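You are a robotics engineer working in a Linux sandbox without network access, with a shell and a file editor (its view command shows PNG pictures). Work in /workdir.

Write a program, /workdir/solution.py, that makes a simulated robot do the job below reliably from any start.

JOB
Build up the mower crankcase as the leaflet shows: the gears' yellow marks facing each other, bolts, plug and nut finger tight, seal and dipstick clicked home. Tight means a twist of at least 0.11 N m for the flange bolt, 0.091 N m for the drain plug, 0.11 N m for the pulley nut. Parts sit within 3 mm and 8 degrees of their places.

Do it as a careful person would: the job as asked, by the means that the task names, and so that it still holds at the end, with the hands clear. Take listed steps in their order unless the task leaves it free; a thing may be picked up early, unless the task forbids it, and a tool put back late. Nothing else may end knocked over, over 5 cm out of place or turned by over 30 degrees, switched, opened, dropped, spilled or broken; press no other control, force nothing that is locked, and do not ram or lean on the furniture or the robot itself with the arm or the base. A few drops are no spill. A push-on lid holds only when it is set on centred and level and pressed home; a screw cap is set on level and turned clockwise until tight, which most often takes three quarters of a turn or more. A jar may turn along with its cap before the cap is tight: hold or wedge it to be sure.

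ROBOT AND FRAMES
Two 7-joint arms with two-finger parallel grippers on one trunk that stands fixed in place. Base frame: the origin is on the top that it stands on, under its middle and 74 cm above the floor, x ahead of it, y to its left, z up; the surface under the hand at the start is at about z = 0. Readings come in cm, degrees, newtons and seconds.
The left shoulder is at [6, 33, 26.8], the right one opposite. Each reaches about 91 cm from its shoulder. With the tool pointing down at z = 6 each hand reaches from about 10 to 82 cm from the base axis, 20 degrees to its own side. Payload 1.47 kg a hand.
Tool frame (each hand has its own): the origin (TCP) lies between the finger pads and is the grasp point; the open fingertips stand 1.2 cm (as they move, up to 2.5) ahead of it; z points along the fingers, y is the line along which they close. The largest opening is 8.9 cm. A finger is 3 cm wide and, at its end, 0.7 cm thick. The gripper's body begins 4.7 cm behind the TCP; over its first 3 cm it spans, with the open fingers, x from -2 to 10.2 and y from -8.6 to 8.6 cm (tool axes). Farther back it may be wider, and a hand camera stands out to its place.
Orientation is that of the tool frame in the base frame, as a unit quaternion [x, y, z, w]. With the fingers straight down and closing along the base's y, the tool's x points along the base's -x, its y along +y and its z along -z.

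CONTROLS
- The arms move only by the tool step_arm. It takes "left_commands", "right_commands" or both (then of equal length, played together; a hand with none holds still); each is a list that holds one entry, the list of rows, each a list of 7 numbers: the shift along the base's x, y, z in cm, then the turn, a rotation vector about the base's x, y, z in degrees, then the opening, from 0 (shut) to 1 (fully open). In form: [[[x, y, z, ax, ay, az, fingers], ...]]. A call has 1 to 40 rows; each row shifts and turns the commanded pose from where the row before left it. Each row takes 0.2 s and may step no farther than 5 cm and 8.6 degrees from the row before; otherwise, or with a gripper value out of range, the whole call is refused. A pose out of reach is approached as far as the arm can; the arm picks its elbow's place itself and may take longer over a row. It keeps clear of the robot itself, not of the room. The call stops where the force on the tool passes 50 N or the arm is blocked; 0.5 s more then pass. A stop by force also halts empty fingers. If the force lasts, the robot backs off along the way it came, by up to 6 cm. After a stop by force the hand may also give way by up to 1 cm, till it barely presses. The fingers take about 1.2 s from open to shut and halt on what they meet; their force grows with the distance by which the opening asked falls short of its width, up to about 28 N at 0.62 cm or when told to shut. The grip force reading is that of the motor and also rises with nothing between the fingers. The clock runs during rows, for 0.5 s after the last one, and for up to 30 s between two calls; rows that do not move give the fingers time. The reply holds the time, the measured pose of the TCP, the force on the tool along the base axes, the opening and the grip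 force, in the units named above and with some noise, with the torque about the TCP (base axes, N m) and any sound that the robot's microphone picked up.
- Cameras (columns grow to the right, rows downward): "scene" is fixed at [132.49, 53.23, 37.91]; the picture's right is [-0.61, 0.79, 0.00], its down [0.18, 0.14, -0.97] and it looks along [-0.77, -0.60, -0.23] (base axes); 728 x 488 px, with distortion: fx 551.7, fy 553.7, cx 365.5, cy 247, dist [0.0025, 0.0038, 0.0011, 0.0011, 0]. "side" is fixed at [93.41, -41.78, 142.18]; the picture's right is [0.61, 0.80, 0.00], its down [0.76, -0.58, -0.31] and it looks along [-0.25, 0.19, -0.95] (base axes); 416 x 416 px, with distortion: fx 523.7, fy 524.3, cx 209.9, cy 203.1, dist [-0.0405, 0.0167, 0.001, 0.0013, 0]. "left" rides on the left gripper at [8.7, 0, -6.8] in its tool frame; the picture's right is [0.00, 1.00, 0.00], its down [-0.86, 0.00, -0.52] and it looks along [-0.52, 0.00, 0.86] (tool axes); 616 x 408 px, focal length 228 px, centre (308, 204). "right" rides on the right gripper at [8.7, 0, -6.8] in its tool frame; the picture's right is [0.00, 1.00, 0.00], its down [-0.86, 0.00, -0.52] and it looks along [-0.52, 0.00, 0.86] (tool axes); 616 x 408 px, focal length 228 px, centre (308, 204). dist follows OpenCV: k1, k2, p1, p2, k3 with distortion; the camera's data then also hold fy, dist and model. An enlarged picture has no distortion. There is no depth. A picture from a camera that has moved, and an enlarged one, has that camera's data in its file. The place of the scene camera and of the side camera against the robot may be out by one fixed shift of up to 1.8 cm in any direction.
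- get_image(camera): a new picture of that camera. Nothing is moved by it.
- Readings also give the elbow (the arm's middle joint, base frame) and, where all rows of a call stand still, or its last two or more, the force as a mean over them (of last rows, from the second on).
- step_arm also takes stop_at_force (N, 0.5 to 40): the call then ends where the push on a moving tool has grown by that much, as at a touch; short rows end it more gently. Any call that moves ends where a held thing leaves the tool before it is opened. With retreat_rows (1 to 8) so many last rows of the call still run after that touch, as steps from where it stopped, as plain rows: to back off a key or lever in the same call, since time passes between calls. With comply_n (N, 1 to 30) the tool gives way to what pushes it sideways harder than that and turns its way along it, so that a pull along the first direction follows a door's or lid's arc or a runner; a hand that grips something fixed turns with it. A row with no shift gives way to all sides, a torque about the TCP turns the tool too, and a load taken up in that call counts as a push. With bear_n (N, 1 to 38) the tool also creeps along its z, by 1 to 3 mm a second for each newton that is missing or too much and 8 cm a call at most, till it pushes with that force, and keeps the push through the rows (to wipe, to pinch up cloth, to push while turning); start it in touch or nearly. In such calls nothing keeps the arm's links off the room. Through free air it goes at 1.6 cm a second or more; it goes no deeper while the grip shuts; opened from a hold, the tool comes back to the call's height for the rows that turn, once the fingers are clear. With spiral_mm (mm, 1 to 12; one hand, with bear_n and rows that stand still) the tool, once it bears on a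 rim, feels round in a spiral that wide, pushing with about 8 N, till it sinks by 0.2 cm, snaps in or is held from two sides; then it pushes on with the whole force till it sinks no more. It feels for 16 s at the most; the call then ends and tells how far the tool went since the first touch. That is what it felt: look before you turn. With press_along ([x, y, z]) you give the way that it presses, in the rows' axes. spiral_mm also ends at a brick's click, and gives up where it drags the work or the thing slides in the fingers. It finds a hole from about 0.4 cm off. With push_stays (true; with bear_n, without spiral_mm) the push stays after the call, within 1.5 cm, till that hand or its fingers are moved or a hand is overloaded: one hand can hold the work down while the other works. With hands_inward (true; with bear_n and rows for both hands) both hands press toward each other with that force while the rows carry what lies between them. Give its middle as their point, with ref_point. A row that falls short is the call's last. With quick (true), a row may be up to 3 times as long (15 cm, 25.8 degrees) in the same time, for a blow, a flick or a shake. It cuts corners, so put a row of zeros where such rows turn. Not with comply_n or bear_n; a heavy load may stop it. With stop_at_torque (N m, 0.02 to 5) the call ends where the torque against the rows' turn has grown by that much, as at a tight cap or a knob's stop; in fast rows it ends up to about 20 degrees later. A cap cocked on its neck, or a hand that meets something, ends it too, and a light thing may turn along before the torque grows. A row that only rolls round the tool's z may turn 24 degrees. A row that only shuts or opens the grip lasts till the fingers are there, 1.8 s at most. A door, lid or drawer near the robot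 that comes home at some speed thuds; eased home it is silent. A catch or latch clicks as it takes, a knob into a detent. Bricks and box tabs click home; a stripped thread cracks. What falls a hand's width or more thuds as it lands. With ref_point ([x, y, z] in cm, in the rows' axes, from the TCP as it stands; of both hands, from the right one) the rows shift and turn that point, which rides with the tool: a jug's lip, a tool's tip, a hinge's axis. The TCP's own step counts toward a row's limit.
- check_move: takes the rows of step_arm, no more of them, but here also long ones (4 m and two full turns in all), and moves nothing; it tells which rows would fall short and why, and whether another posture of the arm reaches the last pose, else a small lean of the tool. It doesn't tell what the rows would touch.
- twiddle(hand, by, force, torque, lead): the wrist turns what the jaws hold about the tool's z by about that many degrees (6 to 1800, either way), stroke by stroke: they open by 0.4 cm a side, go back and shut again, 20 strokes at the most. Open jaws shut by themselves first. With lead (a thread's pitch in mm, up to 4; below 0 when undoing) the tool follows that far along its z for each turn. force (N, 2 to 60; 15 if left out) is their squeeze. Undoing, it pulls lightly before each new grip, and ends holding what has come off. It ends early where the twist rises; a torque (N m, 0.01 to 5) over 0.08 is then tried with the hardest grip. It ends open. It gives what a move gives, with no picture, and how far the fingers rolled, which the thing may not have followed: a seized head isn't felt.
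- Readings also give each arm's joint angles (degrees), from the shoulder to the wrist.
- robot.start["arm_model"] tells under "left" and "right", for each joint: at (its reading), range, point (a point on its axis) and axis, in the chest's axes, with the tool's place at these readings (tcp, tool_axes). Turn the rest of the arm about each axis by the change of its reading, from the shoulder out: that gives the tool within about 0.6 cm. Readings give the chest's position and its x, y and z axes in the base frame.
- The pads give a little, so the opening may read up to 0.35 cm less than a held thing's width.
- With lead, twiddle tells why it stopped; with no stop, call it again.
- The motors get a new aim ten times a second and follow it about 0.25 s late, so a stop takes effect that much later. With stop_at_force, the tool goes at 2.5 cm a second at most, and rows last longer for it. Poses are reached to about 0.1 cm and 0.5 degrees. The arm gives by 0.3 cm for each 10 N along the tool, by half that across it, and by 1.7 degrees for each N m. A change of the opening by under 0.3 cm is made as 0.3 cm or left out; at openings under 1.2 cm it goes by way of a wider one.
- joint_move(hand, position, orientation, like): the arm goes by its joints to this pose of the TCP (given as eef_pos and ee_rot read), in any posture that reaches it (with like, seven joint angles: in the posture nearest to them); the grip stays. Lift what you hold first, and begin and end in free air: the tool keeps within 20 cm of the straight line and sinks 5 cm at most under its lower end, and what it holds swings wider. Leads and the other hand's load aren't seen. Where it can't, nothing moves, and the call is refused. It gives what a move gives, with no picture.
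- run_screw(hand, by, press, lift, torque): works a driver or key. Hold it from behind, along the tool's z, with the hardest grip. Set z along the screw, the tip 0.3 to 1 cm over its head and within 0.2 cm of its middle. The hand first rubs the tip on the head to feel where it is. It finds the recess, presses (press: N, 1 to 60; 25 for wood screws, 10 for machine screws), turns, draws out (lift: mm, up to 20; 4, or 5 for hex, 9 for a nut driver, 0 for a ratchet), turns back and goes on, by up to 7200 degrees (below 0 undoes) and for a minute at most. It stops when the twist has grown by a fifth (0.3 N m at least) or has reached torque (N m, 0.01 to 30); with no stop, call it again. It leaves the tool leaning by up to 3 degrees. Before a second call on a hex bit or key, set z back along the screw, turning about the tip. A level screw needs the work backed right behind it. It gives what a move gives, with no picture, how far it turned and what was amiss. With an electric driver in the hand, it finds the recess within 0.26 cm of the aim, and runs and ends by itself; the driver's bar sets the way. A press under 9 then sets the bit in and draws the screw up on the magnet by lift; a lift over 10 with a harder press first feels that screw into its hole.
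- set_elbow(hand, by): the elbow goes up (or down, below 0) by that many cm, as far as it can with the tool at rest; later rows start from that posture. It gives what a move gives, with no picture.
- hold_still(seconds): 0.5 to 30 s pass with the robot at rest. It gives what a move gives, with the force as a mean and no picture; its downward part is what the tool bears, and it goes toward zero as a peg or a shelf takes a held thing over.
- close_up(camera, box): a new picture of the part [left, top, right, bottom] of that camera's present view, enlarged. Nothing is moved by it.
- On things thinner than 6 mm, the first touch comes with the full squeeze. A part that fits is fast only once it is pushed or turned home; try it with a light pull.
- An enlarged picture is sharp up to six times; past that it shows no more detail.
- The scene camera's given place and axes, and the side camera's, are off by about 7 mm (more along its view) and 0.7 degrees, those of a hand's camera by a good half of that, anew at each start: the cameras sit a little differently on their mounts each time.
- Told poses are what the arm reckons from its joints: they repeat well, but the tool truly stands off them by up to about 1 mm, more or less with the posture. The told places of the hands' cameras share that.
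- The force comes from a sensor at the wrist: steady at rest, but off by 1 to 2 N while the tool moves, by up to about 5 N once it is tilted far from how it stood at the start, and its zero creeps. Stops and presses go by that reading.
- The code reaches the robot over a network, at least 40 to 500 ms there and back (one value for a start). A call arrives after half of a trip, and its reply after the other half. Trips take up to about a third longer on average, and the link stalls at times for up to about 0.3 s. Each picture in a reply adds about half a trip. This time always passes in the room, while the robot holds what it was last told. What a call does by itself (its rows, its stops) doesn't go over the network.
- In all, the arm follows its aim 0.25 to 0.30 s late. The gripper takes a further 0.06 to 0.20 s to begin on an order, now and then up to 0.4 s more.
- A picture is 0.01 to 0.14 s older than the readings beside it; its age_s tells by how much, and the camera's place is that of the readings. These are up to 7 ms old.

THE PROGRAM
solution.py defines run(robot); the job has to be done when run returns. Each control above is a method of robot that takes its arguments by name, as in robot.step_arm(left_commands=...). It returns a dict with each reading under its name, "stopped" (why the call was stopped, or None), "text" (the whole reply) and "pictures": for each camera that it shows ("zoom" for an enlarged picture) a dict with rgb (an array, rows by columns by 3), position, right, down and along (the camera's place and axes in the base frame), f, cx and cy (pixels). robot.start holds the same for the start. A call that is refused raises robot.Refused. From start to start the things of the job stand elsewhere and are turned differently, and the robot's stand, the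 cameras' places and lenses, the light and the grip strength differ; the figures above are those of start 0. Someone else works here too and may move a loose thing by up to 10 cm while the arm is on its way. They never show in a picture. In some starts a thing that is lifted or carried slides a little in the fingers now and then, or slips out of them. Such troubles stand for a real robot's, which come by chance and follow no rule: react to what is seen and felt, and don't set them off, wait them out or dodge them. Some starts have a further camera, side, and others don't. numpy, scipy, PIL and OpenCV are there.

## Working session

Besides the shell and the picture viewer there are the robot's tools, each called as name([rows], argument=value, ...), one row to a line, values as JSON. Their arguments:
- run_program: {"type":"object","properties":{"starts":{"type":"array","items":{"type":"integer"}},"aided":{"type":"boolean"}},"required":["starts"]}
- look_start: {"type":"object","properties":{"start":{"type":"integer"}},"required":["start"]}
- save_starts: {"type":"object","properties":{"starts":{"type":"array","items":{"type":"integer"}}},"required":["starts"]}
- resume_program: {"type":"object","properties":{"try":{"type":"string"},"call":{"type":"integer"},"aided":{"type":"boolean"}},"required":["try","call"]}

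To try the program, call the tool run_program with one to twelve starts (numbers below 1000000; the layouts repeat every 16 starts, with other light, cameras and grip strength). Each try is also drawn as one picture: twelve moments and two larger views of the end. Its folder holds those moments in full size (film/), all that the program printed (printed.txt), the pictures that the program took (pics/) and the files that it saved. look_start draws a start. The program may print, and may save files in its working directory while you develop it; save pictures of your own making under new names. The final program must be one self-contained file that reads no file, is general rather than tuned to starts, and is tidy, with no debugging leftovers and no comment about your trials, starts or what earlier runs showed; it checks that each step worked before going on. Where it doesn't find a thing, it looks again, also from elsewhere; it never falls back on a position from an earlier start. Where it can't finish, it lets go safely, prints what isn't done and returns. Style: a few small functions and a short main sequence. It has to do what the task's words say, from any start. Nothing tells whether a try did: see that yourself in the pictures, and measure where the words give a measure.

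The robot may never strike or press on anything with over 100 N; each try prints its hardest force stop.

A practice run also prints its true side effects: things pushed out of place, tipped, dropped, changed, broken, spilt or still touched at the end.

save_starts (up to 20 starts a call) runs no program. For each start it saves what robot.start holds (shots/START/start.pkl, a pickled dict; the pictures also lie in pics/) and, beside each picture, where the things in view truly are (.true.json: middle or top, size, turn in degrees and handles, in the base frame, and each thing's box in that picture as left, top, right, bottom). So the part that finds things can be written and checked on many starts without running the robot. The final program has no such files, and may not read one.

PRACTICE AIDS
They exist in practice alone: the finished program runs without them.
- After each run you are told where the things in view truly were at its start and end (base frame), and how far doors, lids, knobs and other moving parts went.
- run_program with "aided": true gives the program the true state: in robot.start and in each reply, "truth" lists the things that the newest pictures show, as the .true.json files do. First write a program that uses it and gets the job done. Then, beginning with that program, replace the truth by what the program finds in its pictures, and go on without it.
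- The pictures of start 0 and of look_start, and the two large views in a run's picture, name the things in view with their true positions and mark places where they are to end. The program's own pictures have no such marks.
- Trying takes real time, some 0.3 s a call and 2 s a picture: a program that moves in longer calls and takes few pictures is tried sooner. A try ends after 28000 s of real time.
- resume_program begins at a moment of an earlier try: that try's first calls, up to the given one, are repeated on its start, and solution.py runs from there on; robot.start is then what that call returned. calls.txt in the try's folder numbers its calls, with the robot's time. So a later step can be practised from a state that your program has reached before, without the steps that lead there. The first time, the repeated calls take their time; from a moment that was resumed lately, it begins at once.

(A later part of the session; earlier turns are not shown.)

```bash
cd /workdir; diff solution.py /tmp/final_040.py && echo same; ls runs | tail -12; ls runs/040_start101; ps aux | grep -v grep | grep -i -E "mem.log|sleep" | head
```

```text
same
040_start106
040_start107
040_start108
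mock
mock1
mock12
mock13
mock15
mock2
mock5
mock6
mock9
calls.txt
film
film.png
pics
printed.txt
solution.py
agent     6669  0.0  0.0   7696  3472 ?        S    20:52   0:00 sleep 60
```

```bash
ps -ef | head -30; tail -3 /tmp/mem.log
```

```text
UID        PID  PPID  C STIME TTY          TIME CMD
root         1     0  0 15:08 ?        00:01:07 /process_api --firecracker-init --addr 0.0.0.0:2024 --max-ws-buffer-size 32768 --block-local-connections --log-vsock-port 5002 --control-vsock-port 5001 --listen-vsock-port 2024 --tcp-readiness-only --auth-required
root         2     0  0 15:08 ?        00:00:00 [kthreadd]
root         3     2  0 15:08 ?        00:00:00 [pool_workqueue_release]
root         4     2  0 15:08 ?        00:00:00 [kworker/R-rcu_gp]
root         5     2  0 15:08 ?        00:00:00 [kworker/R-sync_wq]
root         6     2  0 15:08 ?        00:00:00 [kworker/R-kvfree_rcu_reclaim]
root         7     2  0 15:08 ?        00:00:00 [kworker/R-slub_flushwq]
root         8     2  0 15:08 ?        00:00:00 [kworker/R-netns]
root        10     2  0 15:08 ?        00:00:00 [kworker/0:0H-events_highpri]
root        13     2  0 15:08 ?        00:00:00 [kworker/R-mm_percpu_wq]
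root        14     2  0 15:08 ?        00:00:00 [ksoftirqd/0]
root        15     2  0 15:08 ?        00:00:01 [rcu_preempt]
root        16     2  0 15:08 ?        00:00:00 [rcu_exp_par_gp_kthread_worker/0]
root        17     2  0 15:08 ?        00:00:00 [rcu_exp_gp_kthread_worker]
root        18     2  0 15:08 ?        00:00:00 [migration/0]
root        19     2  0 15:08 ?        00:00:00 [kworker/R-vmap_drain]
root        20     2  0 15:08 ?        00:00:00 [kworker/R-vmap_drain_helpers]
root        21     2  0 15:08 ?        00:00:00 [cpuhp/0]
root        22     2  0 15:08 ?        00:00:00 [cpuhp/1]
root        23     2  0 15:08 ?        00:00:00 [migration/1]
root        24     2  0 15:08 ?        00:00:00 [ksoftirqd/1]
root        26     2  0 15:08 ?        00:00:00 [kworker/1:0H-events_highpri]
root        27     2  0 15:08 ?        00:00:00 [kdevtmpfs]
root        28     2  0 15:08 ?        00:00:00 [kworker/R-inet_frag_wq]
root        29     2  0 15:08 ?        00:00:00 [rcu_tasks_kthread]
root        30     2  0 15:08 ?        00:00:00 [rcu_tasks_rude_kthread]
root        31     2  0 15:08 ?        00:00:00 [rcu_tasks_trace_kthread]
root        32     2  0 15:08 ?        00:00:00 [kworker/R-cgroup_pidlist_destroy]
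root        33     2  0 15:08 ?        00:00:00 [kauditd]
20:50:25 308 3678
20:51:25 285 3701
20:52:25 290 3697
```

View /workdir/runs/040_start101/film.png

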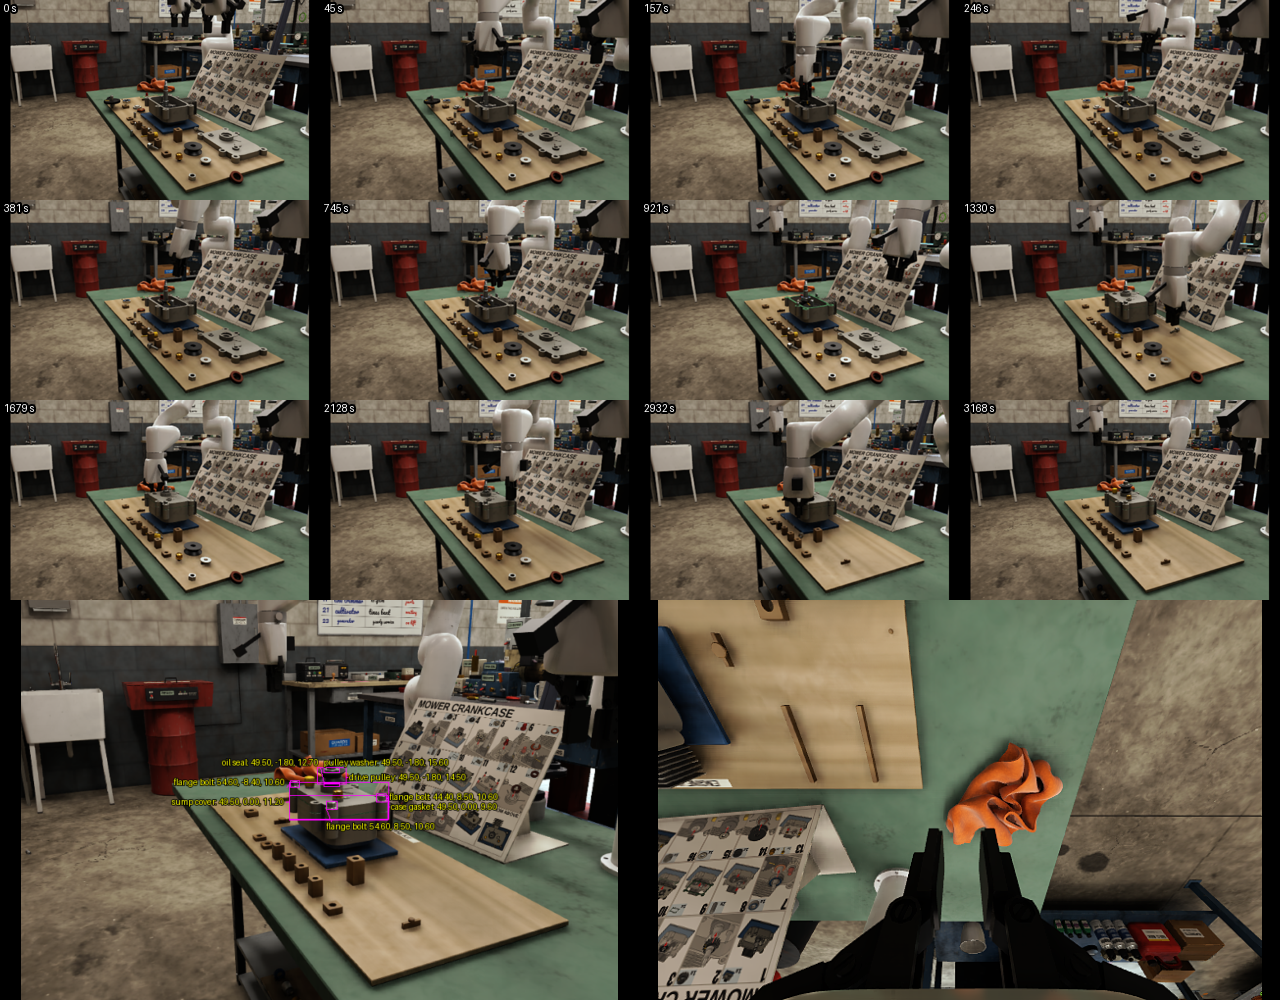

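```bash
cd /workdir; ps -ef | grep -E "bash|sleep" | grep -v grep | head; for s in 101 102 103 104 105 106 107 108; do echo == $s; ls runs/040_start$s/pics | tail -4; ls runs/040_start$s/film | tail -3; tail -12 runs/040_start$s/printed.txt | cut -c1-200; done; cat /tmp/mos.py
```

```text
agent     2409  2407  0 15:12 ?        00:00:00 bash /dev/fd/3
agent     6669  4490  0 20:52 ?        00:00:00 sleep 60
agent     6717  2409  0 20:53 ?        00:00:00 bash /dev/fd/3
agent     6718  6717  0 20:53 ?        00:00:00 bash /dev/fd/3
== 101
991_zoom.json
991_zoom.png
993_zoom.json
993_zoom.png
09_2128s.png
10_2932s.png
11_3168s.png
the bearing is not where it was seen; trying again
the bolt slipped out of the fingers; trying again
the seal lies badly in the fingers; trying again
the nut slipped out of the fingers; trying again
the nut is not where it was seen; trying again
== 102
993_zoom.json
993_zoom.png
996_zoom.json
996_zoom.png
09_1562s.png
10_1987s.png
11_2521s.png
the seal is not where it was seen; trying again
== 103
990_zoom.json
990_zoom.png
993_zoom.json
993_zoom.png
09_1620s.png
10_2063s.png
11_2483s.png
the seal lies badly in the fingers; trying again
== 104
987_zoom.json
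987_zoom.png
999_zoom.json
999_zoom.png
09_2201s.png
10_3082s.png
11_3278s.png
the crank gear is not where it was seen; trying again
the bolt slipped out of the fingers; trying again
the bolt slipped out of the fingers; trying again
the bolt slipped out of the fingers; trying again
== 105
990_zoom.json
990_zoom.png
994_zoom.json
994_zoom.png
09_1522s.png
10_1925s.png
11_2412s.png
== 106
996_zoom.json
996_zoom.png
999_zoom.json
999_zoom.png
09_1679s.png
10_2102s.png
11_2575s.png
the cover slipped out of the fingers; trying again
the bolt slipped out of the fingers; trying again
the dipstick slipped out of the fingers; trying again
== 107
993_zoom.json
993_zoom.png
996_zoom.json
996_zoom.png
09_2189s.png
10_2846s.png
11_3031s.png
the bearing slipped out of the fingers; trying again
the pulley slipped out of the fingers; trying again
== 108
995_zoom.json
995_zoom.png
999_zoom.json
999_zoom.png
09_1740s.png
10_2321s.png
11_2898s.png
import sys,glob,cv2,numpy as np
cols,w=int(sys.argv[1]),int(sys.argv[2]); ims=[]
for spec in sys.argv[3:]:
    run,ns=spec.split(':')
    for n in ns.split(','):
        p=glob.glob(f'/workdir/runs/{run}/pics/{int(n):03d}_*.png')[0]; im=cv2.imread(p); s=w/max(im.shape[:2]); im=cv2.resize(im,None,fx=s,fy=s,interpolation=cv2.INTER_AREA)
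        c=np.zeros((w,w,3),'u1'); c[:im.shape[0],:im.shape[1]]=im; cv2.putText(c,run[-3:]+':'+n,(4,18),0,.6,(0,255,255),2); ims.append(c)
while len(ims)%cols: ims.append(ims[0]*0)
cv2.imwrite('/tmp/m.png',np.vstack([np.hstack(ims[i:i+cols]) for i in range(0,len(ims),cols)]))
```

```bash
cd /workdir; kill 4490 2>/dev/null; for s in 101 102 103 104 105 106 107 108; do echo == $s $(ls runs/040_start$s/pics | grep png | sort -n | tail -5); done; tail -25 runs/040_start101/calls.txt | cut -c1-160; sed -n '/^def run/,$p' solution.py
```

```text
== 101 1637_zoom.png 1638_zoom.png 1642_zoom.png 1652_zoom.png 1655_zoom.png
== 102 1243_zoom.png 1244_zoom.png 1248_zoom.png 1256_zoom.png 1259_zoom.png
== 103 1297_zoom.png 1298_zoom.png 1302_zoom.png 1310_zoom.png 1313_zoom.png
== 104 1643_zoom.png 1644_zoom.png 1648_zoom.png 1658_zoom.png 1661_zoom.png
== 105 1218_zoom.png 1219_zoom.png 1223_zoom.png 1233_zoom.png 1236_zoom.png
== 106 1404_zoom.png 1405_zoom.png 1409_zoom.png 1417_zoom.png 1420_zoom.png
== 107 1390_zoom.png 1391_zoom.png 1395_zoom.png 1405_zoom.png 1408_zoom.png
== 108 1375_zoom.png 1376_zoom.png 1380_zoom.png 1390_zoom.png 1393_zoom.png
1561 2989.2 s close_up
1562 2991.1 s step_arm
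1563 2993.1 s joint_move
1564 2994.2 s step_arm
1565 2994.4 s close_up
1566 2994.7 s close_up
1567 2995.9 s step_arm
1568 2997.1 s step_arm
1569 2999.1 s step_arm
1570 2999.3 s close_up
1571 3062.6 s twiddle
1572 3122.2 s twiddle
1573 3146.2 s twiddle
1574 3147.5 s step_arm
1575 3150.4 s joint_move
1576 3152.3 s step_arm
1577 3155.4 s joint_move
1578 3157.3 s step_arm
1579 3157.5 s close_up
1580 3159.0 s joint_move
1581 3160.2 s step_arm
1582 3160.3 s close_up
1583 3162.7 s step_arm
1584 3165.6 s joint_move
1585 3167.5 s step_arm
def run(robot):
    bench = Bench(robot)
    try:
        bench.get_bearings()
        bench.survey()
        for seat in SEATS:
            install(bench, seat)
            if seat.part is GOVERNOR_GEAR:  # meshing it may have turned the marked gears
                install(bench, SEATS[1])
    except TROUBLES as failure:
        print(f'Stopped: {failure}. Not done:', ', '.join(seat.part.name for seat in SEATS if not seat.occupant))
    retire(bench)
```

```bash
cd /workdir; python3 /tmp/mos.py 4 380 040_start101:1652,1655 040_start102:1256,1259 040_start103:1310,1313 040_start104:1658,1661 040_start105:1233,1236 040_start106:1417,1420 040_start107:1405,1408 040_start108:1390,1393
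```

```text
(no output)
```

View /tmp/m.png

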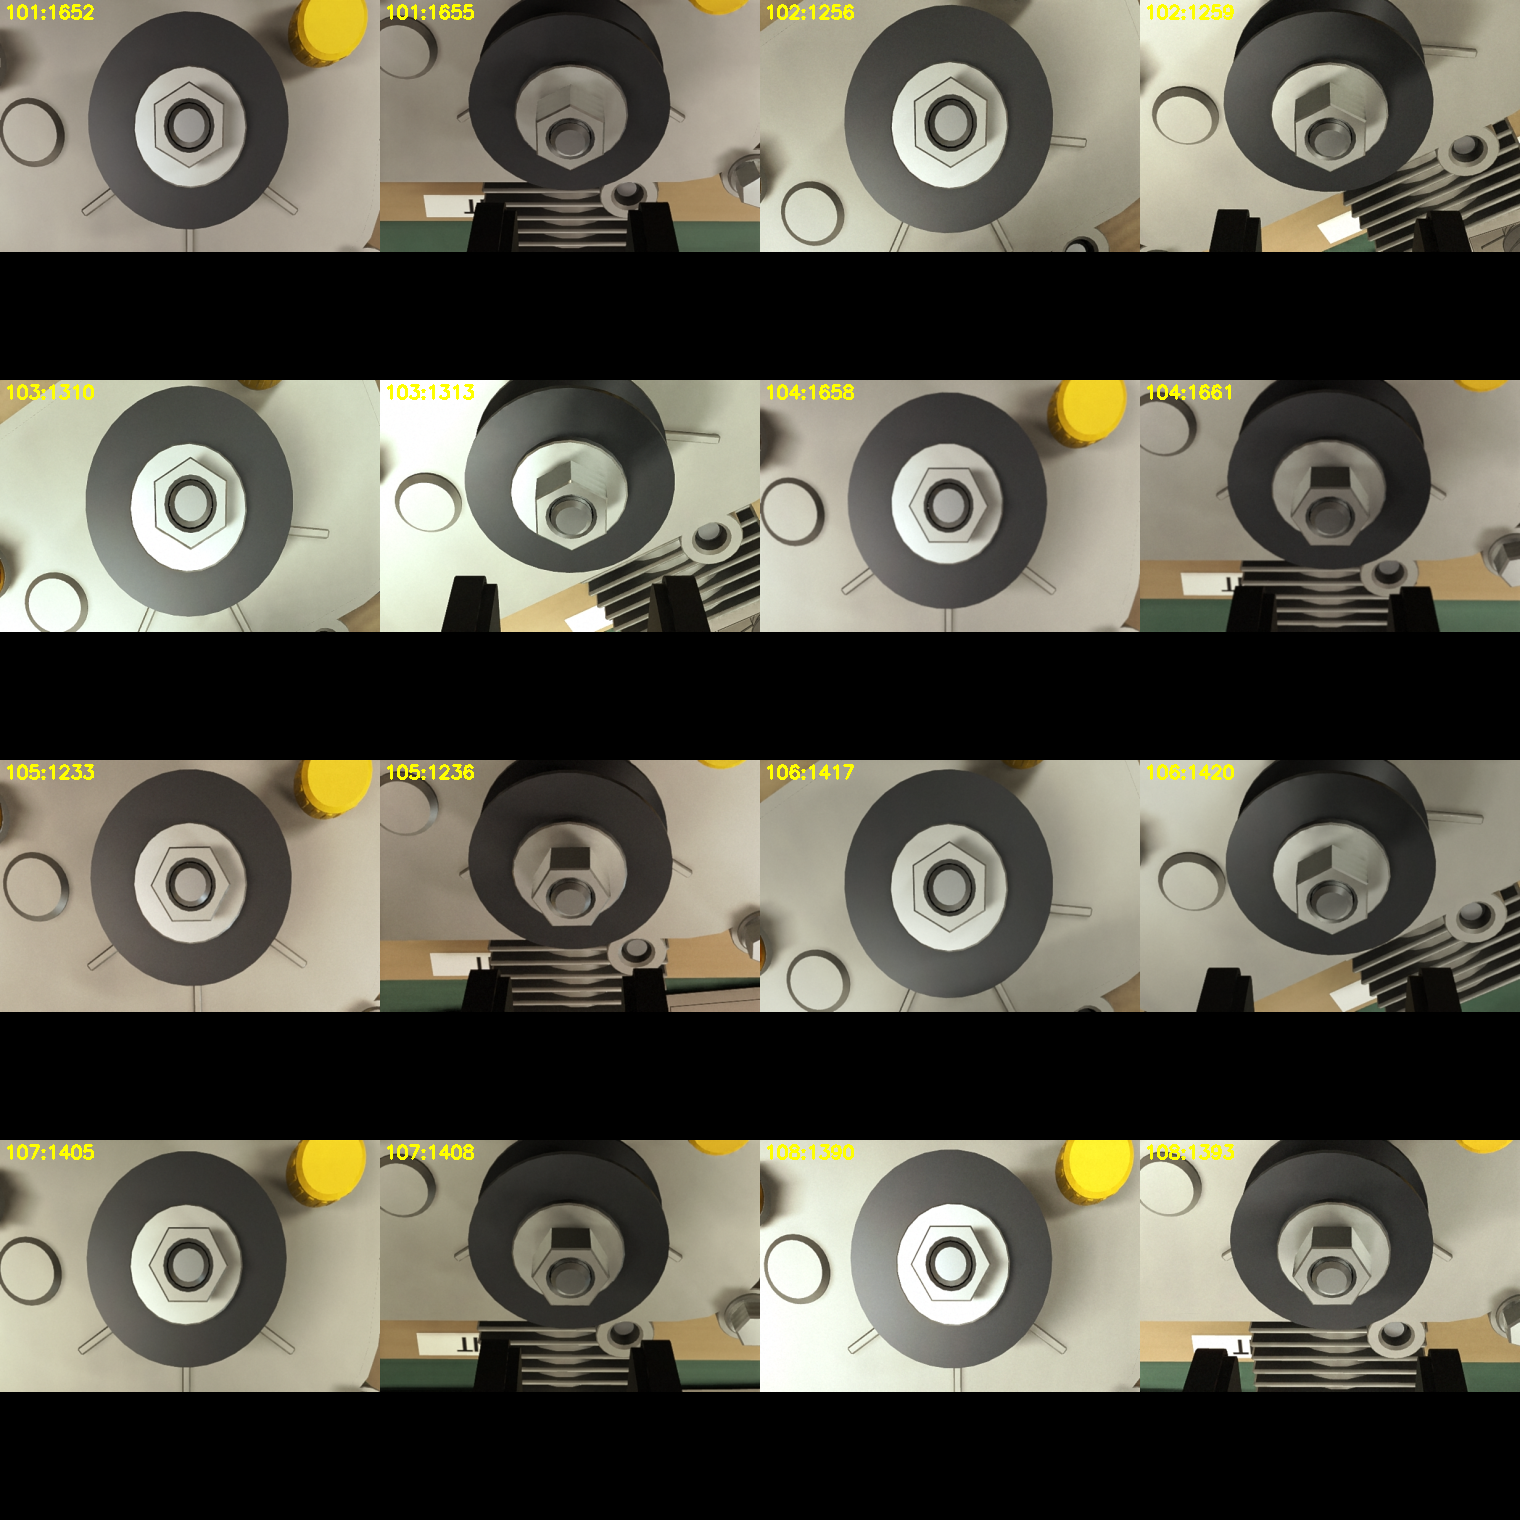

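```bash
cd /workdir; python3 - <<'E'
import cv2,numpy as np
ims=[]
for s in range(101,109):
    im=cv2.imread(f'runs/040_start{s}/film.png')[600:1000,20:620]
    c=im[110:310,100:560]
    c=cv2.resize(c,None,fx=1.6,fy=1.6,interpolation=cv2.INTER_CUBIC); cv2.putText(c,str(s),(4,20),0,.7,(0,255,255),2); ims.append(c)
cv2.imwrite('/tmp/m.png',np.vstack([np.hstack(ims[i:i+2]) for i in range(0,8,2)]))
E
```

```text
(no output)
```

View /tmp/m.png

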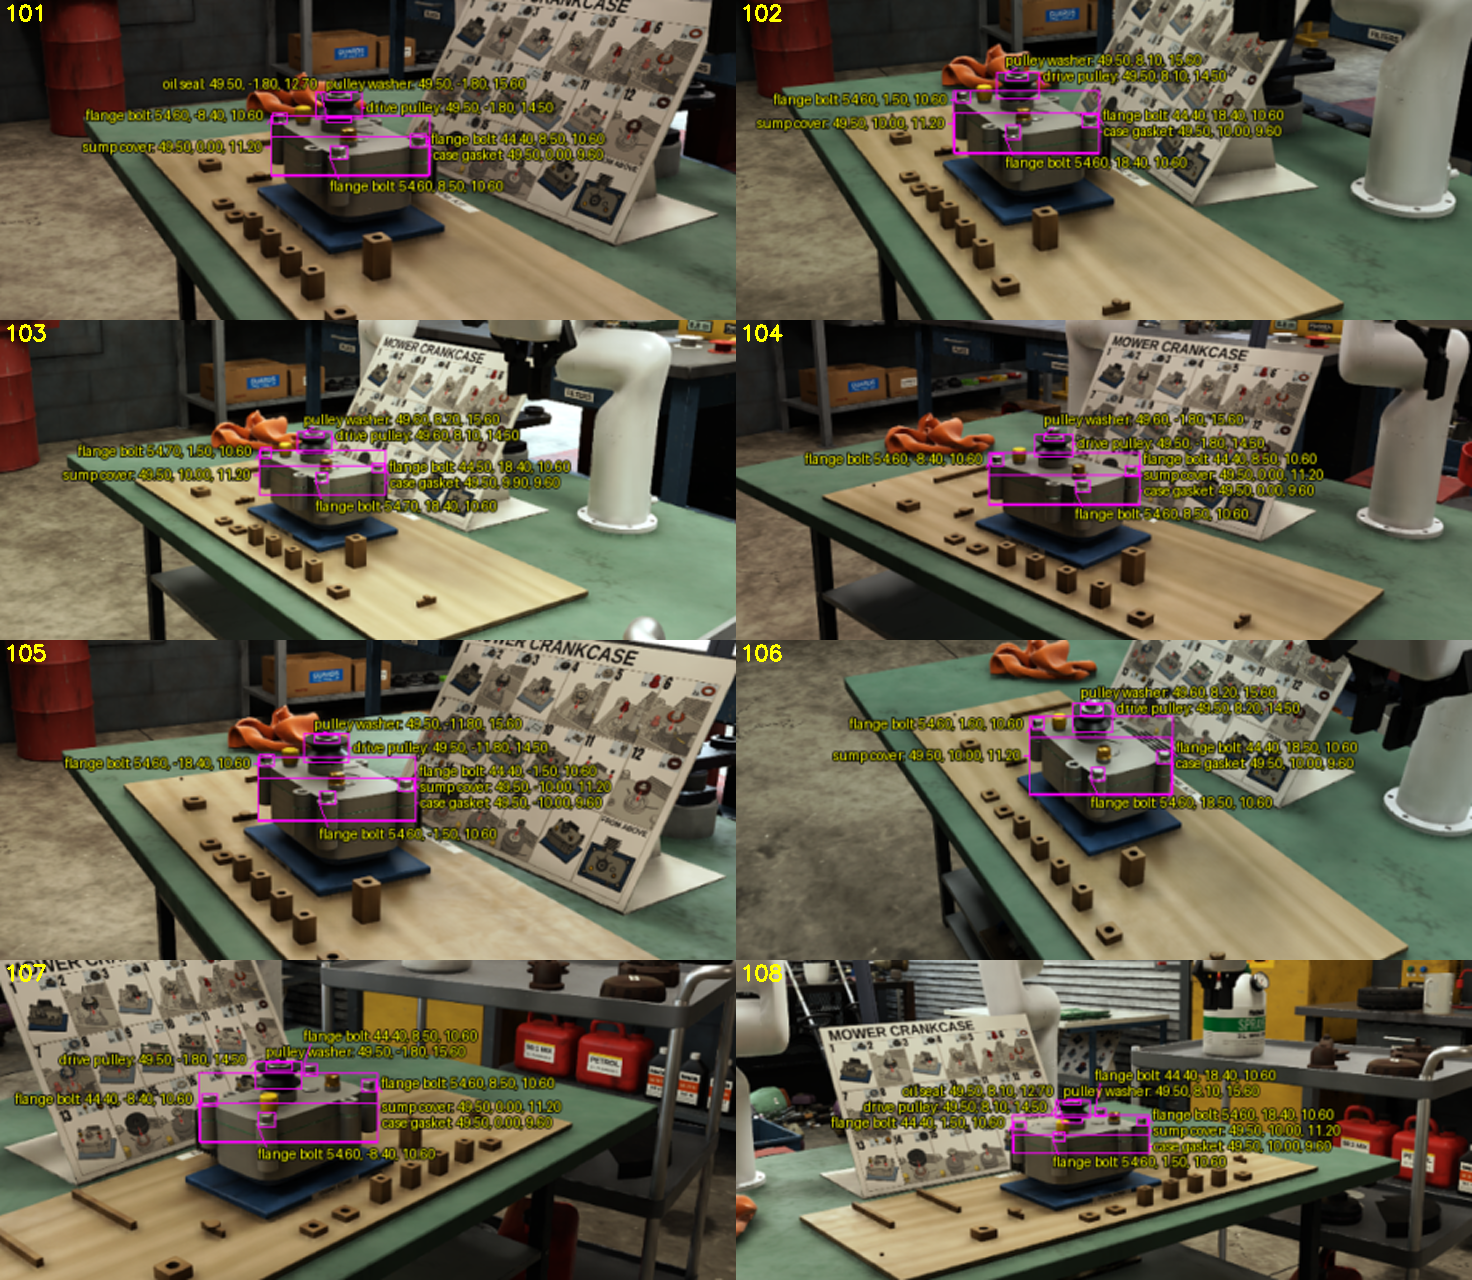

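run_program(starts=[109,110,111,112,113,114,115,116])

```text
start 109: the program ran to its end; ended at 2817 s after 1354 calls; force stops 0; side effects: none; picture: runs/041_start109/film.png
truly, at the start (base frame, cm): crank gear middle [54.4, -35.0, 1.9], turned -47.0 degrees; camshaft middle [64.3, -20.2, 4.0], turned -70.0 degrees; governor gear middle [62.0, -11.5, 1.7], turned 90.0 degrees; governor spool middle [54.8, -17.6, 1.9], turned 93.0 degrees; thrust washer middle [54.5, -11.5, 2.0], turned 90.0 degrees; crank bearing middle [63.5, -29.3, 1.6], turned 145.0 degrees; dowel pin middle [60.4, -37.3, 0.5], turned 165.0 degrees; dowel pin middle [66.4, 13.4, 1.2], turned -20.0 degrees; case gasket middle [41.5, -22.5, 2.1], turned 90.0 degrees; sump cover middle [41.5, 32.3, 2.6], turned 90.0 degrees; drive pulley middle [55.3, 30.0, 2.0], turned 90.0 degrees; pulley washer middle [54.5, 38.0, 2.1], turned 90.0 degrees; flange bolt middle [42.6, 19.3, 1.7], turned 88.0 degrees; flange bolt middle [60.0, 12.0, 1.7], turned 78.0 degrees; flange bolt middle [58.6, 19.9, 1.7], turned 57.0 degrees; flange bolt middle [62.3, 23.5, 3.1], turned 90.0 degrees
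truly, at the end (base frame, cm): crank gear middle [49.6, 3.1, 8.5], turned 91.0 degrees; camshaft middle [49.6, 8.5, 7.9], turned 90.0 degrees; governor gear middle [49.5, -0.5, 8.3], turned -23.0 degrees; governor spool middle [49.5, -0.5, 9.9], turned 2.0 degrees; thrust washer middle [49.5, 3.1, 9.5], turned 150.0 degrees; crank bearing middle [49.6, 3.1, 10.2], turned -154.0 degrees; dowel pin middle [43.5, 0.9, 9.7], turned 144.0 degrees; dowel pin middle [55.6, 9.0, 9.7], turned -25.0 degrees; case gasket middle [49.5, 4.9, 9.6], turned 90.0 degrees; sump cover middle [49.5, 5.0, 11.2], turned 90.0 degrees; drive pulley middle [49.5, 3.1, 14.5], turned 91.0 degrees; pulley washer middle [49.5, 3.1, 15.6], turned 60.0 degrees; flange bolt middle [44.4, 13.4, 10.6], turned -36.0 degrees; flange bolt middle [44.4, -3.5, 10.6], turned 43.0 degrees; flange bolt middle [54.6, -3.5, 10.6], turned 15.0 degrees; flange bolt middle [54.6, 13.4, 10.6], turned -131.0 degrees
the seal lies badly in the fingers; trying again
the dipstick slipped out of the fingers; trying again
the fingers met something on the way to the dipstick; trying again
the dipstick slipped out of the fingers; trying again

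start 110: the program ran to its end; ended at 3091 s after 1401 calls; force stops 1, the hardest at 52 N; side effects: none; picture: runs/041_start110/film.png
truly, at the start (base frame, cm): crank gear middle [61.0, -46.5, 1.9], turned 159.0 degrees; camshaft middle [59.0, -35.0, 4.2], turned 90.0 degrees; governor gear middle [62.0, -26.5, 1.7], turned 90.0 degrees; governor spool middle [52.2, -47.8, 1.9], turned 180.0 degrees; thrust washer middle [54.5, -26.5, 2.0], turned 90.0 degrees; crank bearing middle [54.0, -43.5, 1.6], turned 90.0 degrees; dowel pin middle [66.7, -15.6, 0.5], turned -88.0 degrees; dowel pin middle [59.5, -20.0, 2.2], turned -76.0 degrees; case gasket middle [41.5, -37.5, 2.1], turned 90.0 degrees; sump cover middle [41.5, 17.3, 2.6], turned 90.0 degrees; drive pulley middle [58.4, 32.3, 1.7], turned 41.0 degrees; pulley washer middle [54.5, 23.0, 2.1], turned 90.0 degrees; flange bolt middle [60.7, 1.1, 1.7], turned 93.0 degrees; flange bolt middle [59.5, -11.1, 1.7], turned 101.0 degrees; flange bolt middle [64.1, 5.3, 1.7], turned 85.0 degrees; flange bolt middle [67.6, -3.1, 0.7], turned -4.0 degrees
truly, at the end (base frame, cm): crank gear middle [49.6, -11.9, 8.5], turned 91.0 degrees; camshaft middle [49.6, -6.4, 7.9], turned 89.0 degrees; governor gear middle [49.5, -15.5, 8.3], turned 0.0 degrees; governor spool middle [49.6, -15.5, 9.9], turned 150.0 degrees; thrust washer middle [49.5, -11.8, 9.5], turned 151.0 degrees; crank bearing middle [49.6, -11.8, 10.2], turned 151.0 degrees; dowel pin middle [43.5, -14.0, 9.7], turned 81.0 degrees; dowel pin middle [55.6, -6.0, 9.9], turned -83.0 degrees; case gasket middle [49.5, -10.0, 9.6], turned 90.0 degrees; sump cover middle [49.6, -10.0, 11.2], turned 90.0 degrees;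 drive pulley middle [49.5, -11.8, 14.5], turned 94.0 degrees; pulley washer middle [49.6, -11.8, 15.6], turned 59.0 degrees; flange bolt middle [44.5, -1.5, 10.6], turned 19.0 degrees; flange bolt middle [54.7, -1.5, 10.6], turned -67.0 degrees; flange bolt middle [44.5, -18.4, 10.6], turned -48.0 degrees; flange bolt middle [54.7, -18.4, 10.6], turned 153.0 degrees
the seal slipped out of the fingers; trying again
the seal lies badly in the fingers; trying again

start 111: the program ran to its end; ended at 2706 s after 1340 calls; force stops 1, the hardest at 52 N; side effects: none; picture: runs/041_start111/film.png
truly, at the start (base frame, cm): crank gear middle [64.3, -44.2, 1.9], turned 37.0 degrees; camshaft middle [59.0, -35.0, 4.2], turned 90.0 degrees; governor gear middle [62.0, -26.5, 1.7], turned 90.0 degrees; governor spool middle [47.2, -50.2, 1.9], turned 161.0 degrees; thrust washer middle [54.5, -26.5, 2.0], turned 90.0 degrees; crank bearing middle [52.8, -47.2, 1.6], turned -54.0 degrees; dowel pin middle [66.4, -32.6, 1.2], turned 59.0 degrees; dowel pin middle [66.7, -10.6, 0.5], turned 94.0 degrees; case gasket middle [41.5, -37.5, 2.1], turned 90.0 degrees; sump cover middle [40.0, 23.8, 2.6], turned -68.0 degrees; drive pulley middle [55.3, 15.0, 2.0], turned 90.0 degrees; pulley washer middle [54.5, 23.0, 2.1], turned 90.0 degrees; flange bolt middle [63.3, -6.1, 1.7], turned -19.0 degrees; flange bolt middle [41.1, 5.3, 1.7], turned -125.0 degrees; flange bolt middle [54.8, 4.7, 1.7], turned 54.0 degrees; flange bolt middle [57.5, 8.6, 1.7], turned -168.0 degrees
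truly, at the end (base frame, cm): crank gear middle [49.6, -11.8, 8.5], turned 91.0 degrees; camshaft middle [49.6, -6.4, 7.9], turned 90.0 degrees; governor gear middle [49.6, -15.4, 8.3], turned 0.0 degrees; governor spool middle [49.6, -15.4, 9.9], turned 71.0 degrees; thrust washer middle [49.6, -11.8, 9.5], turned 179.0 degrees; crank bearing middle [49.6, -11.8, 10.2], turned 36.0 degrees; dowel pin middle [55.6, -5.9, 9.7], turned 80.0 degrees; dowel pin middle [43.5, -14.0, 9.7], turned -124.0 degrees; case gasket middle [49.5, -10.0, 9.6], turned 90.0 degrees; sump cover middle [49.5, -10.0, 11.2], turned 90.0 degrees; drive pulley middle [49.5, -11.8, 14.5], turned 91.0 degrees; pulley washer middle [49.5, -11.8, 15.6], turned 59.0 degrees; flange bolt middle [44.4, -1.5, 10.6], turned 134.0 degrees; flange bolt middle [54.7, -18.4, 10.6], turned 8.0 degrees; flange bolt middle [54.6, -1.5, 10.6], turned 52.0 degrees; flange bolt middle [44.5, -18.4, 10.6], turned 28.0 degrees
the bolt lies badly; trying again

start 112: the program ran to its end; ended at 3217 s after 1263 calls; force stops 0; side effects: none; picture: runs/041_start112/film.png
truly, at the start (base frame, cm): crank gear middle [64.8, -40.5, 1.9], turned -107.0 degrees; camshaft middle [55.0, -35.6, 4.0], turned 12.0 degrees; governor gear middle [61.9, -23.5, 1.7], turned 67.0 degrees; governor spool middle [46.5, -50.9, 1.9], turned 157.0 degrees; thrust washer middle [54.5, -26.5, 2.0], turned 90.0 degrees; crank bearing middle [63.8, -49.0, 1.6], turned 28.0 degrees; dowel pin middle [60.6, -17.8, 2.2], turned -38.0 degrees; dowel pin middle [66.4, -29.0, 1.2], turned -76.0 degrees; case gasket middle [41.5, -37.5, 2.1], turned 90.0 degrees; sump cover middle [42.9, 28.9, 2.6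], turned -85.0 degrees; drive pulley middle [42.5, 10.8, 2.0], turned -102.0 degrees; pulley washer middle [54.5, 23.0, 2.1], turned 90.0 degrees; flange bolt middle [66.0, -7.2, 1.3], turned 35.0 degrees; flange bolt middle [63.5, -0.2, 1.7], turned 92.0 degrees; flange bolt middle [50.4, 4.9, 1.7], turned 30.0 degrees; flange bolt middle [58.5, 8.6, 1.7], turned -57.0 degrees
truly, at the end (base frame, cm): crank gear middle [49.5, -11.8, 8.5], turned 91.0 degrees; camshaft middle [49.6, -6.4, 7.9], turned 90.0 degrees; governor gear middle [49.6, -15.4, 8.3], turned -90.0 degrees; governor spool middle [49.5, -15.4, 9.9], turned 95.0 degrees; thrust washer middle [49.5, -11.8, 9.5], turned 149.0 degrees; crank bearing middle [49.6, -11.8, 10.2], turned 85.0 degrees; dowel pin middle [43.5, -13.9, 9.7], turned -40.0 degrees; dowel pin middle [55.6, -6.0, 9.8], turned -58.0 degrees; case gasket middle [49.5, -10.0, 9.6], turned 90.0 degrees; sump cover middle [49.5, -10.0, 11.2], turned 90.0 degrees; drive pulley middle [49.6, -11.8, 14.5], turned 92.0 degrees; pulley washer middle [49.6, -11.8, 15.6], turned 59.0 degrees; flange bolt middle [54.6, -18.4, 10.6], turned 4.0 degrees; flange bolt middle [44.5, -1.5, 10.6], turned 21.0 degrees; flange bolt middle [54.7, -1.5, 10.6], turned -65.0 degrees; flange bolt middle [44.4, -18.4, 10.6], turned 97.0 degrees
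the bolt slipped out of the fingers; trying again

start 113: the program ran to its end; ended at 2948 s after 1523 calls; force stops 2, the hardest at 52 N; side effects: none; picture: runs/041_start113/film.png
truly, at the start (base frame, cm): crank gear middle [63.2, -25.5, 1.9], turned 104.0 degrees; camshaft middle [59.0, -15.0, 4.2], turned 90.0 degrees; governor gear middle [63.2, -6.7, 1.7], turned -109.0 degrees; governor spool middle [46.0, -29.5, 1.9], turned 19.0 degrees; thrust washer middle [54.5, -6.5, 2.0], turned 90.0 degrees; crank bearing middle [55.0, -30.8, 1.6], turned -136.0 degrees; dowel pin middle [67.8, 4.1, 0.5], turned 95.0 degrees; dowel pin middle [62.3, 6.0, 2.2], turned 90.0 degrees; case gasket middle [41.5, -17.5, 2.1], turned 90.0 degrees; sump cover middle [41.5, 37.4, 2.6], turned 90.0 degrees; drive pulley middle [51.8, 53.2, 1.6], turned 85.0 degrees; pulley washer middle [54.5, 43.0, 2.1], turned 90.0 degrees; flange bolt middle [65.8, 15.8, 1.3], turned -5.0 degrees; flange bolt middle [34.6, 21.1, 1.7], turned -111.0 degrees; flange bolt middle [38.1, 24.7, 1.7], turned 171.0 degrees; flange bolt middle [65.8, 22.1, 1.2], turned -23.0 degrees
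truly, at the end (base frame, cm): crank gear middle [49.3, 8.4, 8.5], turned 92.0 degrees; camshaft middle [49.1, 13.8, 7.9], turned 92.0 degrees; governor gear middle [49.4, 4.8, 8.3], turned 137.0 degrees; governor spool middle [49.4, 4.7, 9.9], turned -40.0 degrees; thrust washer middle [49.2, 8.4, 9.5], turned 121.0 degrees; crank bearing middle [49.3, 8.4, 10.2], turned -104.0 degrees; dowel pin middle [55.1, 14.4, 9.7], turned -40.0 degrees; dowel pin middle [43.3, 6.0, 9.7], turned 77.0 degrees; case gasket middle [49.2, 10.2, 9.6], turned 92.0 degrees; sump cover middle [49.2, 10.2, 11.2], turned 92.0 degrees; drive pulley middle [51.8, 53.3, 1.5], turned 85.0 degrees; pulley washer middle [54.5, 43.0, 2.1], turned 90.0 degrees; flange bolt middle [44.4, 1.6, 10.6], turned 48.0 degrees; flange bolt middle [54.6, 2.0, 10.6], turned 20.0 degrees; flange bolt middle [43.8, 18.5, 10.6], turned 23.0 degrees; flange bolt middle [54.0, 18.8, 10.6], turned -67.0 degrees
the fingers have no room at the dowel; trying again
the drain plug slipped out of the fingers; trying again
the drain plug slipped out of the fingers; trying again
the drain plug slipped out of the fingers; trying again
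the drain plug slipped out of the fingers; trying again
the drain plug slipped out of the fingers; trying again
the drain plug slipped out of the fingers; trying again
Stopped: the drain plug could not be built in. Not done: drain plug, pulley, pulley washer, nut

start 114: the program ran to its end; ended at 2796 s after 1306 calls; force stops 0; side effects: none; picture: runs/041_start114/film.png
truly, at the start (base frame, cm): crank gear middle [64.2, -35.7, 1.9], turned -140.0 degrees; camshaft middle [62.1, -20.6, 4.0], turned 17.0 degrees; governor gear middle [62.0, -11.5, 1.7], turned 90.0 degrees; governor spool middle [52.7, -18.0, 1.9], turned -27.0 degrees; thrust washer middle [54.5, -11.5, 2.0], turned 90.0 degrees; crank bearing middle [55.0, -30.8, 1.6], turned -170.0 degrees; dowel pin middle [63.3, -0.9, 2.0], turned -36.0 degrees; dowel pin middle [66.7, 8.9, 0.5], turned -90.0 degrees; case gasket middle [41.5, -22.5, 2.1], turned 90.0 degrees; sump cover middle [41.5, 32.4, 2.6], turned 90.0 degrees; drive pulley middle [55.1, 26.1, 2.0], turned 43.0 degrees; pulley washer middle [54.5, 38.0, 2.1], turned 90.0 degrees; flange bolt middle [63.9, 4.3, 1.7], turned 18.0 degrees; flange bolt middle [40.7, 18.4, 1.7], turned 45.0 degrees; flange bolt middle [64.3, 12.3, 1.7], turned 43.0 degrees; flange bolt middle [66.8, 17.6, 0.7], turned -4.0 degrees
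truly, at the end (base frame, cm): crank gear middle [49.5, 3.2, 8.5], turned 90.0 degrees; camshaft middle [49.5, 8.6, 7.9], turned 90.0 degrees; governor gear middle [49.5, -0.5, 8.3], turned -22.0 degrees; governor spool middle [49.5, -0.4, 9.9], turned -117.0 degrees; thrust washer middle [49.5, 3.1, 9.5], turned 148.0 degrees; crank bearing middle [49.5, 3.1, 10.2], turned -82.0 degrees; dowel pin middle [55.6, 9.0, 9.7], turned -97.0 degrees; dowel pin middle [43.5, 1.0, 9.7], turned 110.0 degrees; case gasket middle [49.5, 5.0, 9.6], turned 90.0 degrees; sump cover middle [49.5, 5.0, 11.2], turned 90.0 degrees; drive pulley middle [49.5, 3.2, 14.5], turned 89.0 degrees; pulley washer middle [49.5, 3.2, 15.6], turned 60.0 degrees; flange bolt middle [54.6, 13.5, 10.6], turned 62.0 degrees; flange bolt middle [54.6, -3.4, 10.6], turned 24.0 degrees; flange bolt middle [44.4, -3.4, 10.6], turned -27.0 degrees; flange bolt middle [44.4, 13.5, 10.6], turned 165.0 degrees
the dowel slipped out of the fingers; trying again

start 115: the program ran to its end; ended at 2816 s after 1419 calls; force stops 0; side effects: none; picture: runs/041_start115/film.png
truly, at the start (base frame, cm): crank gear middle [64.3, -28.3, 1.9], turned -18.0 degrees; camshaft middle [59.0, -20.0, 4.2], turned 90.0 degrees; governor gear middle [63.5, -10.6, 1.7], turned -121.0 degrees; governor spool middle [60.7, -35.7, 1.9], turned -154.0 degrees; thrust washer middle [54.5, -11.5, 2.0], turned 90.0 degrees; crank bearing middle [54.0, -28.5, 1.6], turned 90.0 degrees; dowel pin middle [66.2, -5.5, 1.2], turned 22.0 degrees; dowel pin middle [66.7, 15.2, 0.5], turned 77.0 degrees; case gasket middle [41.5, -22.5, 2.1], turned 90.0 degrees; sump cover middle [41.5, 32.4, 2.6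], turned 90.0 degrees; drive pulley middle [60.0, 45.1, 2.0], turned 168.0 degrees; pulley washer middle [54.5, 38.0, 2.1], turned 90.0 degrees; flange bolt middle [34.9, 14.8, 1.7], turned 123.0 degrees; flange bolt middle [61.1, 10.3, 1.7], turned -25.0 degrees; flange bolt middle [57.3, 20.1, 1.7], turned 10.0 degrees; flange bolt middle [62.3, 23.5, 3.1], turned 90.0 degrees
truly, at the end (base frame, cm): crank gear middle [49.5, 3.2, 8.5], turned 89.0 degrees; camshaft middle [49.6, 8.6, 7.9], turned 90.0 degrees; governor gear middle [49.6, -0.5, 8.3], turned 135.0 degrees; governor spool middle [49.6, -0.5, 9.9], turned 146.0 degrees; thrust washer middle [49.5, 3.1, 9.5], turned 119.0 degrees; crank bearing middle [49.6, 3.1, 10.2], turned 149.0 degrees; dowel pin middle [55.6, 9.0, 9.7], turned 61.0 degrees; dowel pin middle [43.5, 1.0, 9.7], turned -152.0 degrees; case gasket middle [49.5, 5.0, 9.6], turned 90.0 degrees; sump cover middle [49.5, 5.0, 11.2], turned 90.0 degrees; drive pulley middle [49.5, 3.2, 14.5], turned 90.0 degrees; pulley washer middle [49.5, 3.1, 15.6], turned 59.0 degrees; flange bolt middle [54.6, -3.4, 10.6], turned 29.0 degrees; flange bolt middle [44.4, 13.5, 10.6], turned -105.0 degrees; flange bolt middle [54.6, 13.5, 10.6], turned 62.0 degrees; flange bolt middle [44.4, -3.4, 10.6], turned -82.0 degrees
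the seal lies badly in the fingers; trying again
the seal lies badly in the fingers; trying again
the seal lies badly in the fingers; trying again

start 116: the program ran to its end; ended at 2963 s after 1340 calls; force stops 0; side effects: none; picture: runs/041_start116/film.png
truly, at the start (base frame, cm): crank gear middle [62.0, -29.5, 1.9], turned 90.0 degrees; camshaft middle [62.2, -20.9, 4.0], turned -21.0 degrees; governor gear middle [62.0, -11.5, 1.7], turned 90.0 degrees; governor spool middle [51.9, -20.6, 1.9], turned 135.0 degrees; thrust washer middle [54.5, -11.5, 2.0], turned 90.0 degrees; crank bearing middle [54.0, -28.5, 1.6], turned 90.0 degrees; dowel pin middle [66.7, -6.6, 0.5], turned -90.0 degrees; dowel pin middle [62.3, 1.0, 2.2], turned 90.0 degrees; case gasket middle [41.5, -22.5, 2.1], turned 90.0 degrees; sump cover middle [38.3, 37.4, 2.6], turned 97.0 degrees; drive pulley middle [55.3, 30.0, 2.0], turned 90.0 degrees; pulley washer middle [54.5, 38.0, 2.1], turned 90.0 degrees; flange bolt middle [65.8, 7.4, 1.3], turned -21.0 degrees; flange bolt middle [63.5, 3.7, 1.7], turned -104.0 degrees; flange bolt middle [37.1, 20.3, 1.7], turned -108.0 degrees; flange bolt middle [62.3, 23.5, 3.1], turned 90.0 degrees
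truly, at the end (base frame, cm): crank gear middle [49.5, 3.2, 8.5], turned 91.0 degrees; camshaft middle [49.5, 8.6, 7.9], turned 90.0 degrees; governor gear middle [49.5, -0.5, 8.3], turned -23.0 degrees; governor spool middle [49.5, -0.5, 9.9], turned 63.0 degrees; thrust washer middle [49.5, 3.1, 9.5], turned 150.0 degrees; crank bearing middle [49.6, 3.1, 10.2], turned 151.0 degrees; dowel pin middle [55.5, 9.0, 9.7], turned 134.0 degrees; dowel pin middle [43.4, 1.0, 9.8], turned 121.0 degrees; case gasket middle [49.5, 5.0, 9.6], turned 90.0 degrees; sump cover middle [49.5, 5.0, 11.2], turned 90.0 degrees; drive pulley middle [49.5, 3.2, 14.5], turned 91.0 degrees; pulley washer middle [49.5, 3.2, 15.6], turned 60.0 degrees; flange bolt middle [54.6, -3.5, 10.6], turned 16.0 degrees; flange bolt middle [44.4, 13.5, 10.6], turned 16.0 degrees; flange bolt middle [44.4, -3.4, 10.6], turned 40.0 degrees; flange bolt middle [54.6, 13.4, 10.6], turned -131.0 degrees
the drain plug slipped out of the fingers; trying again
```

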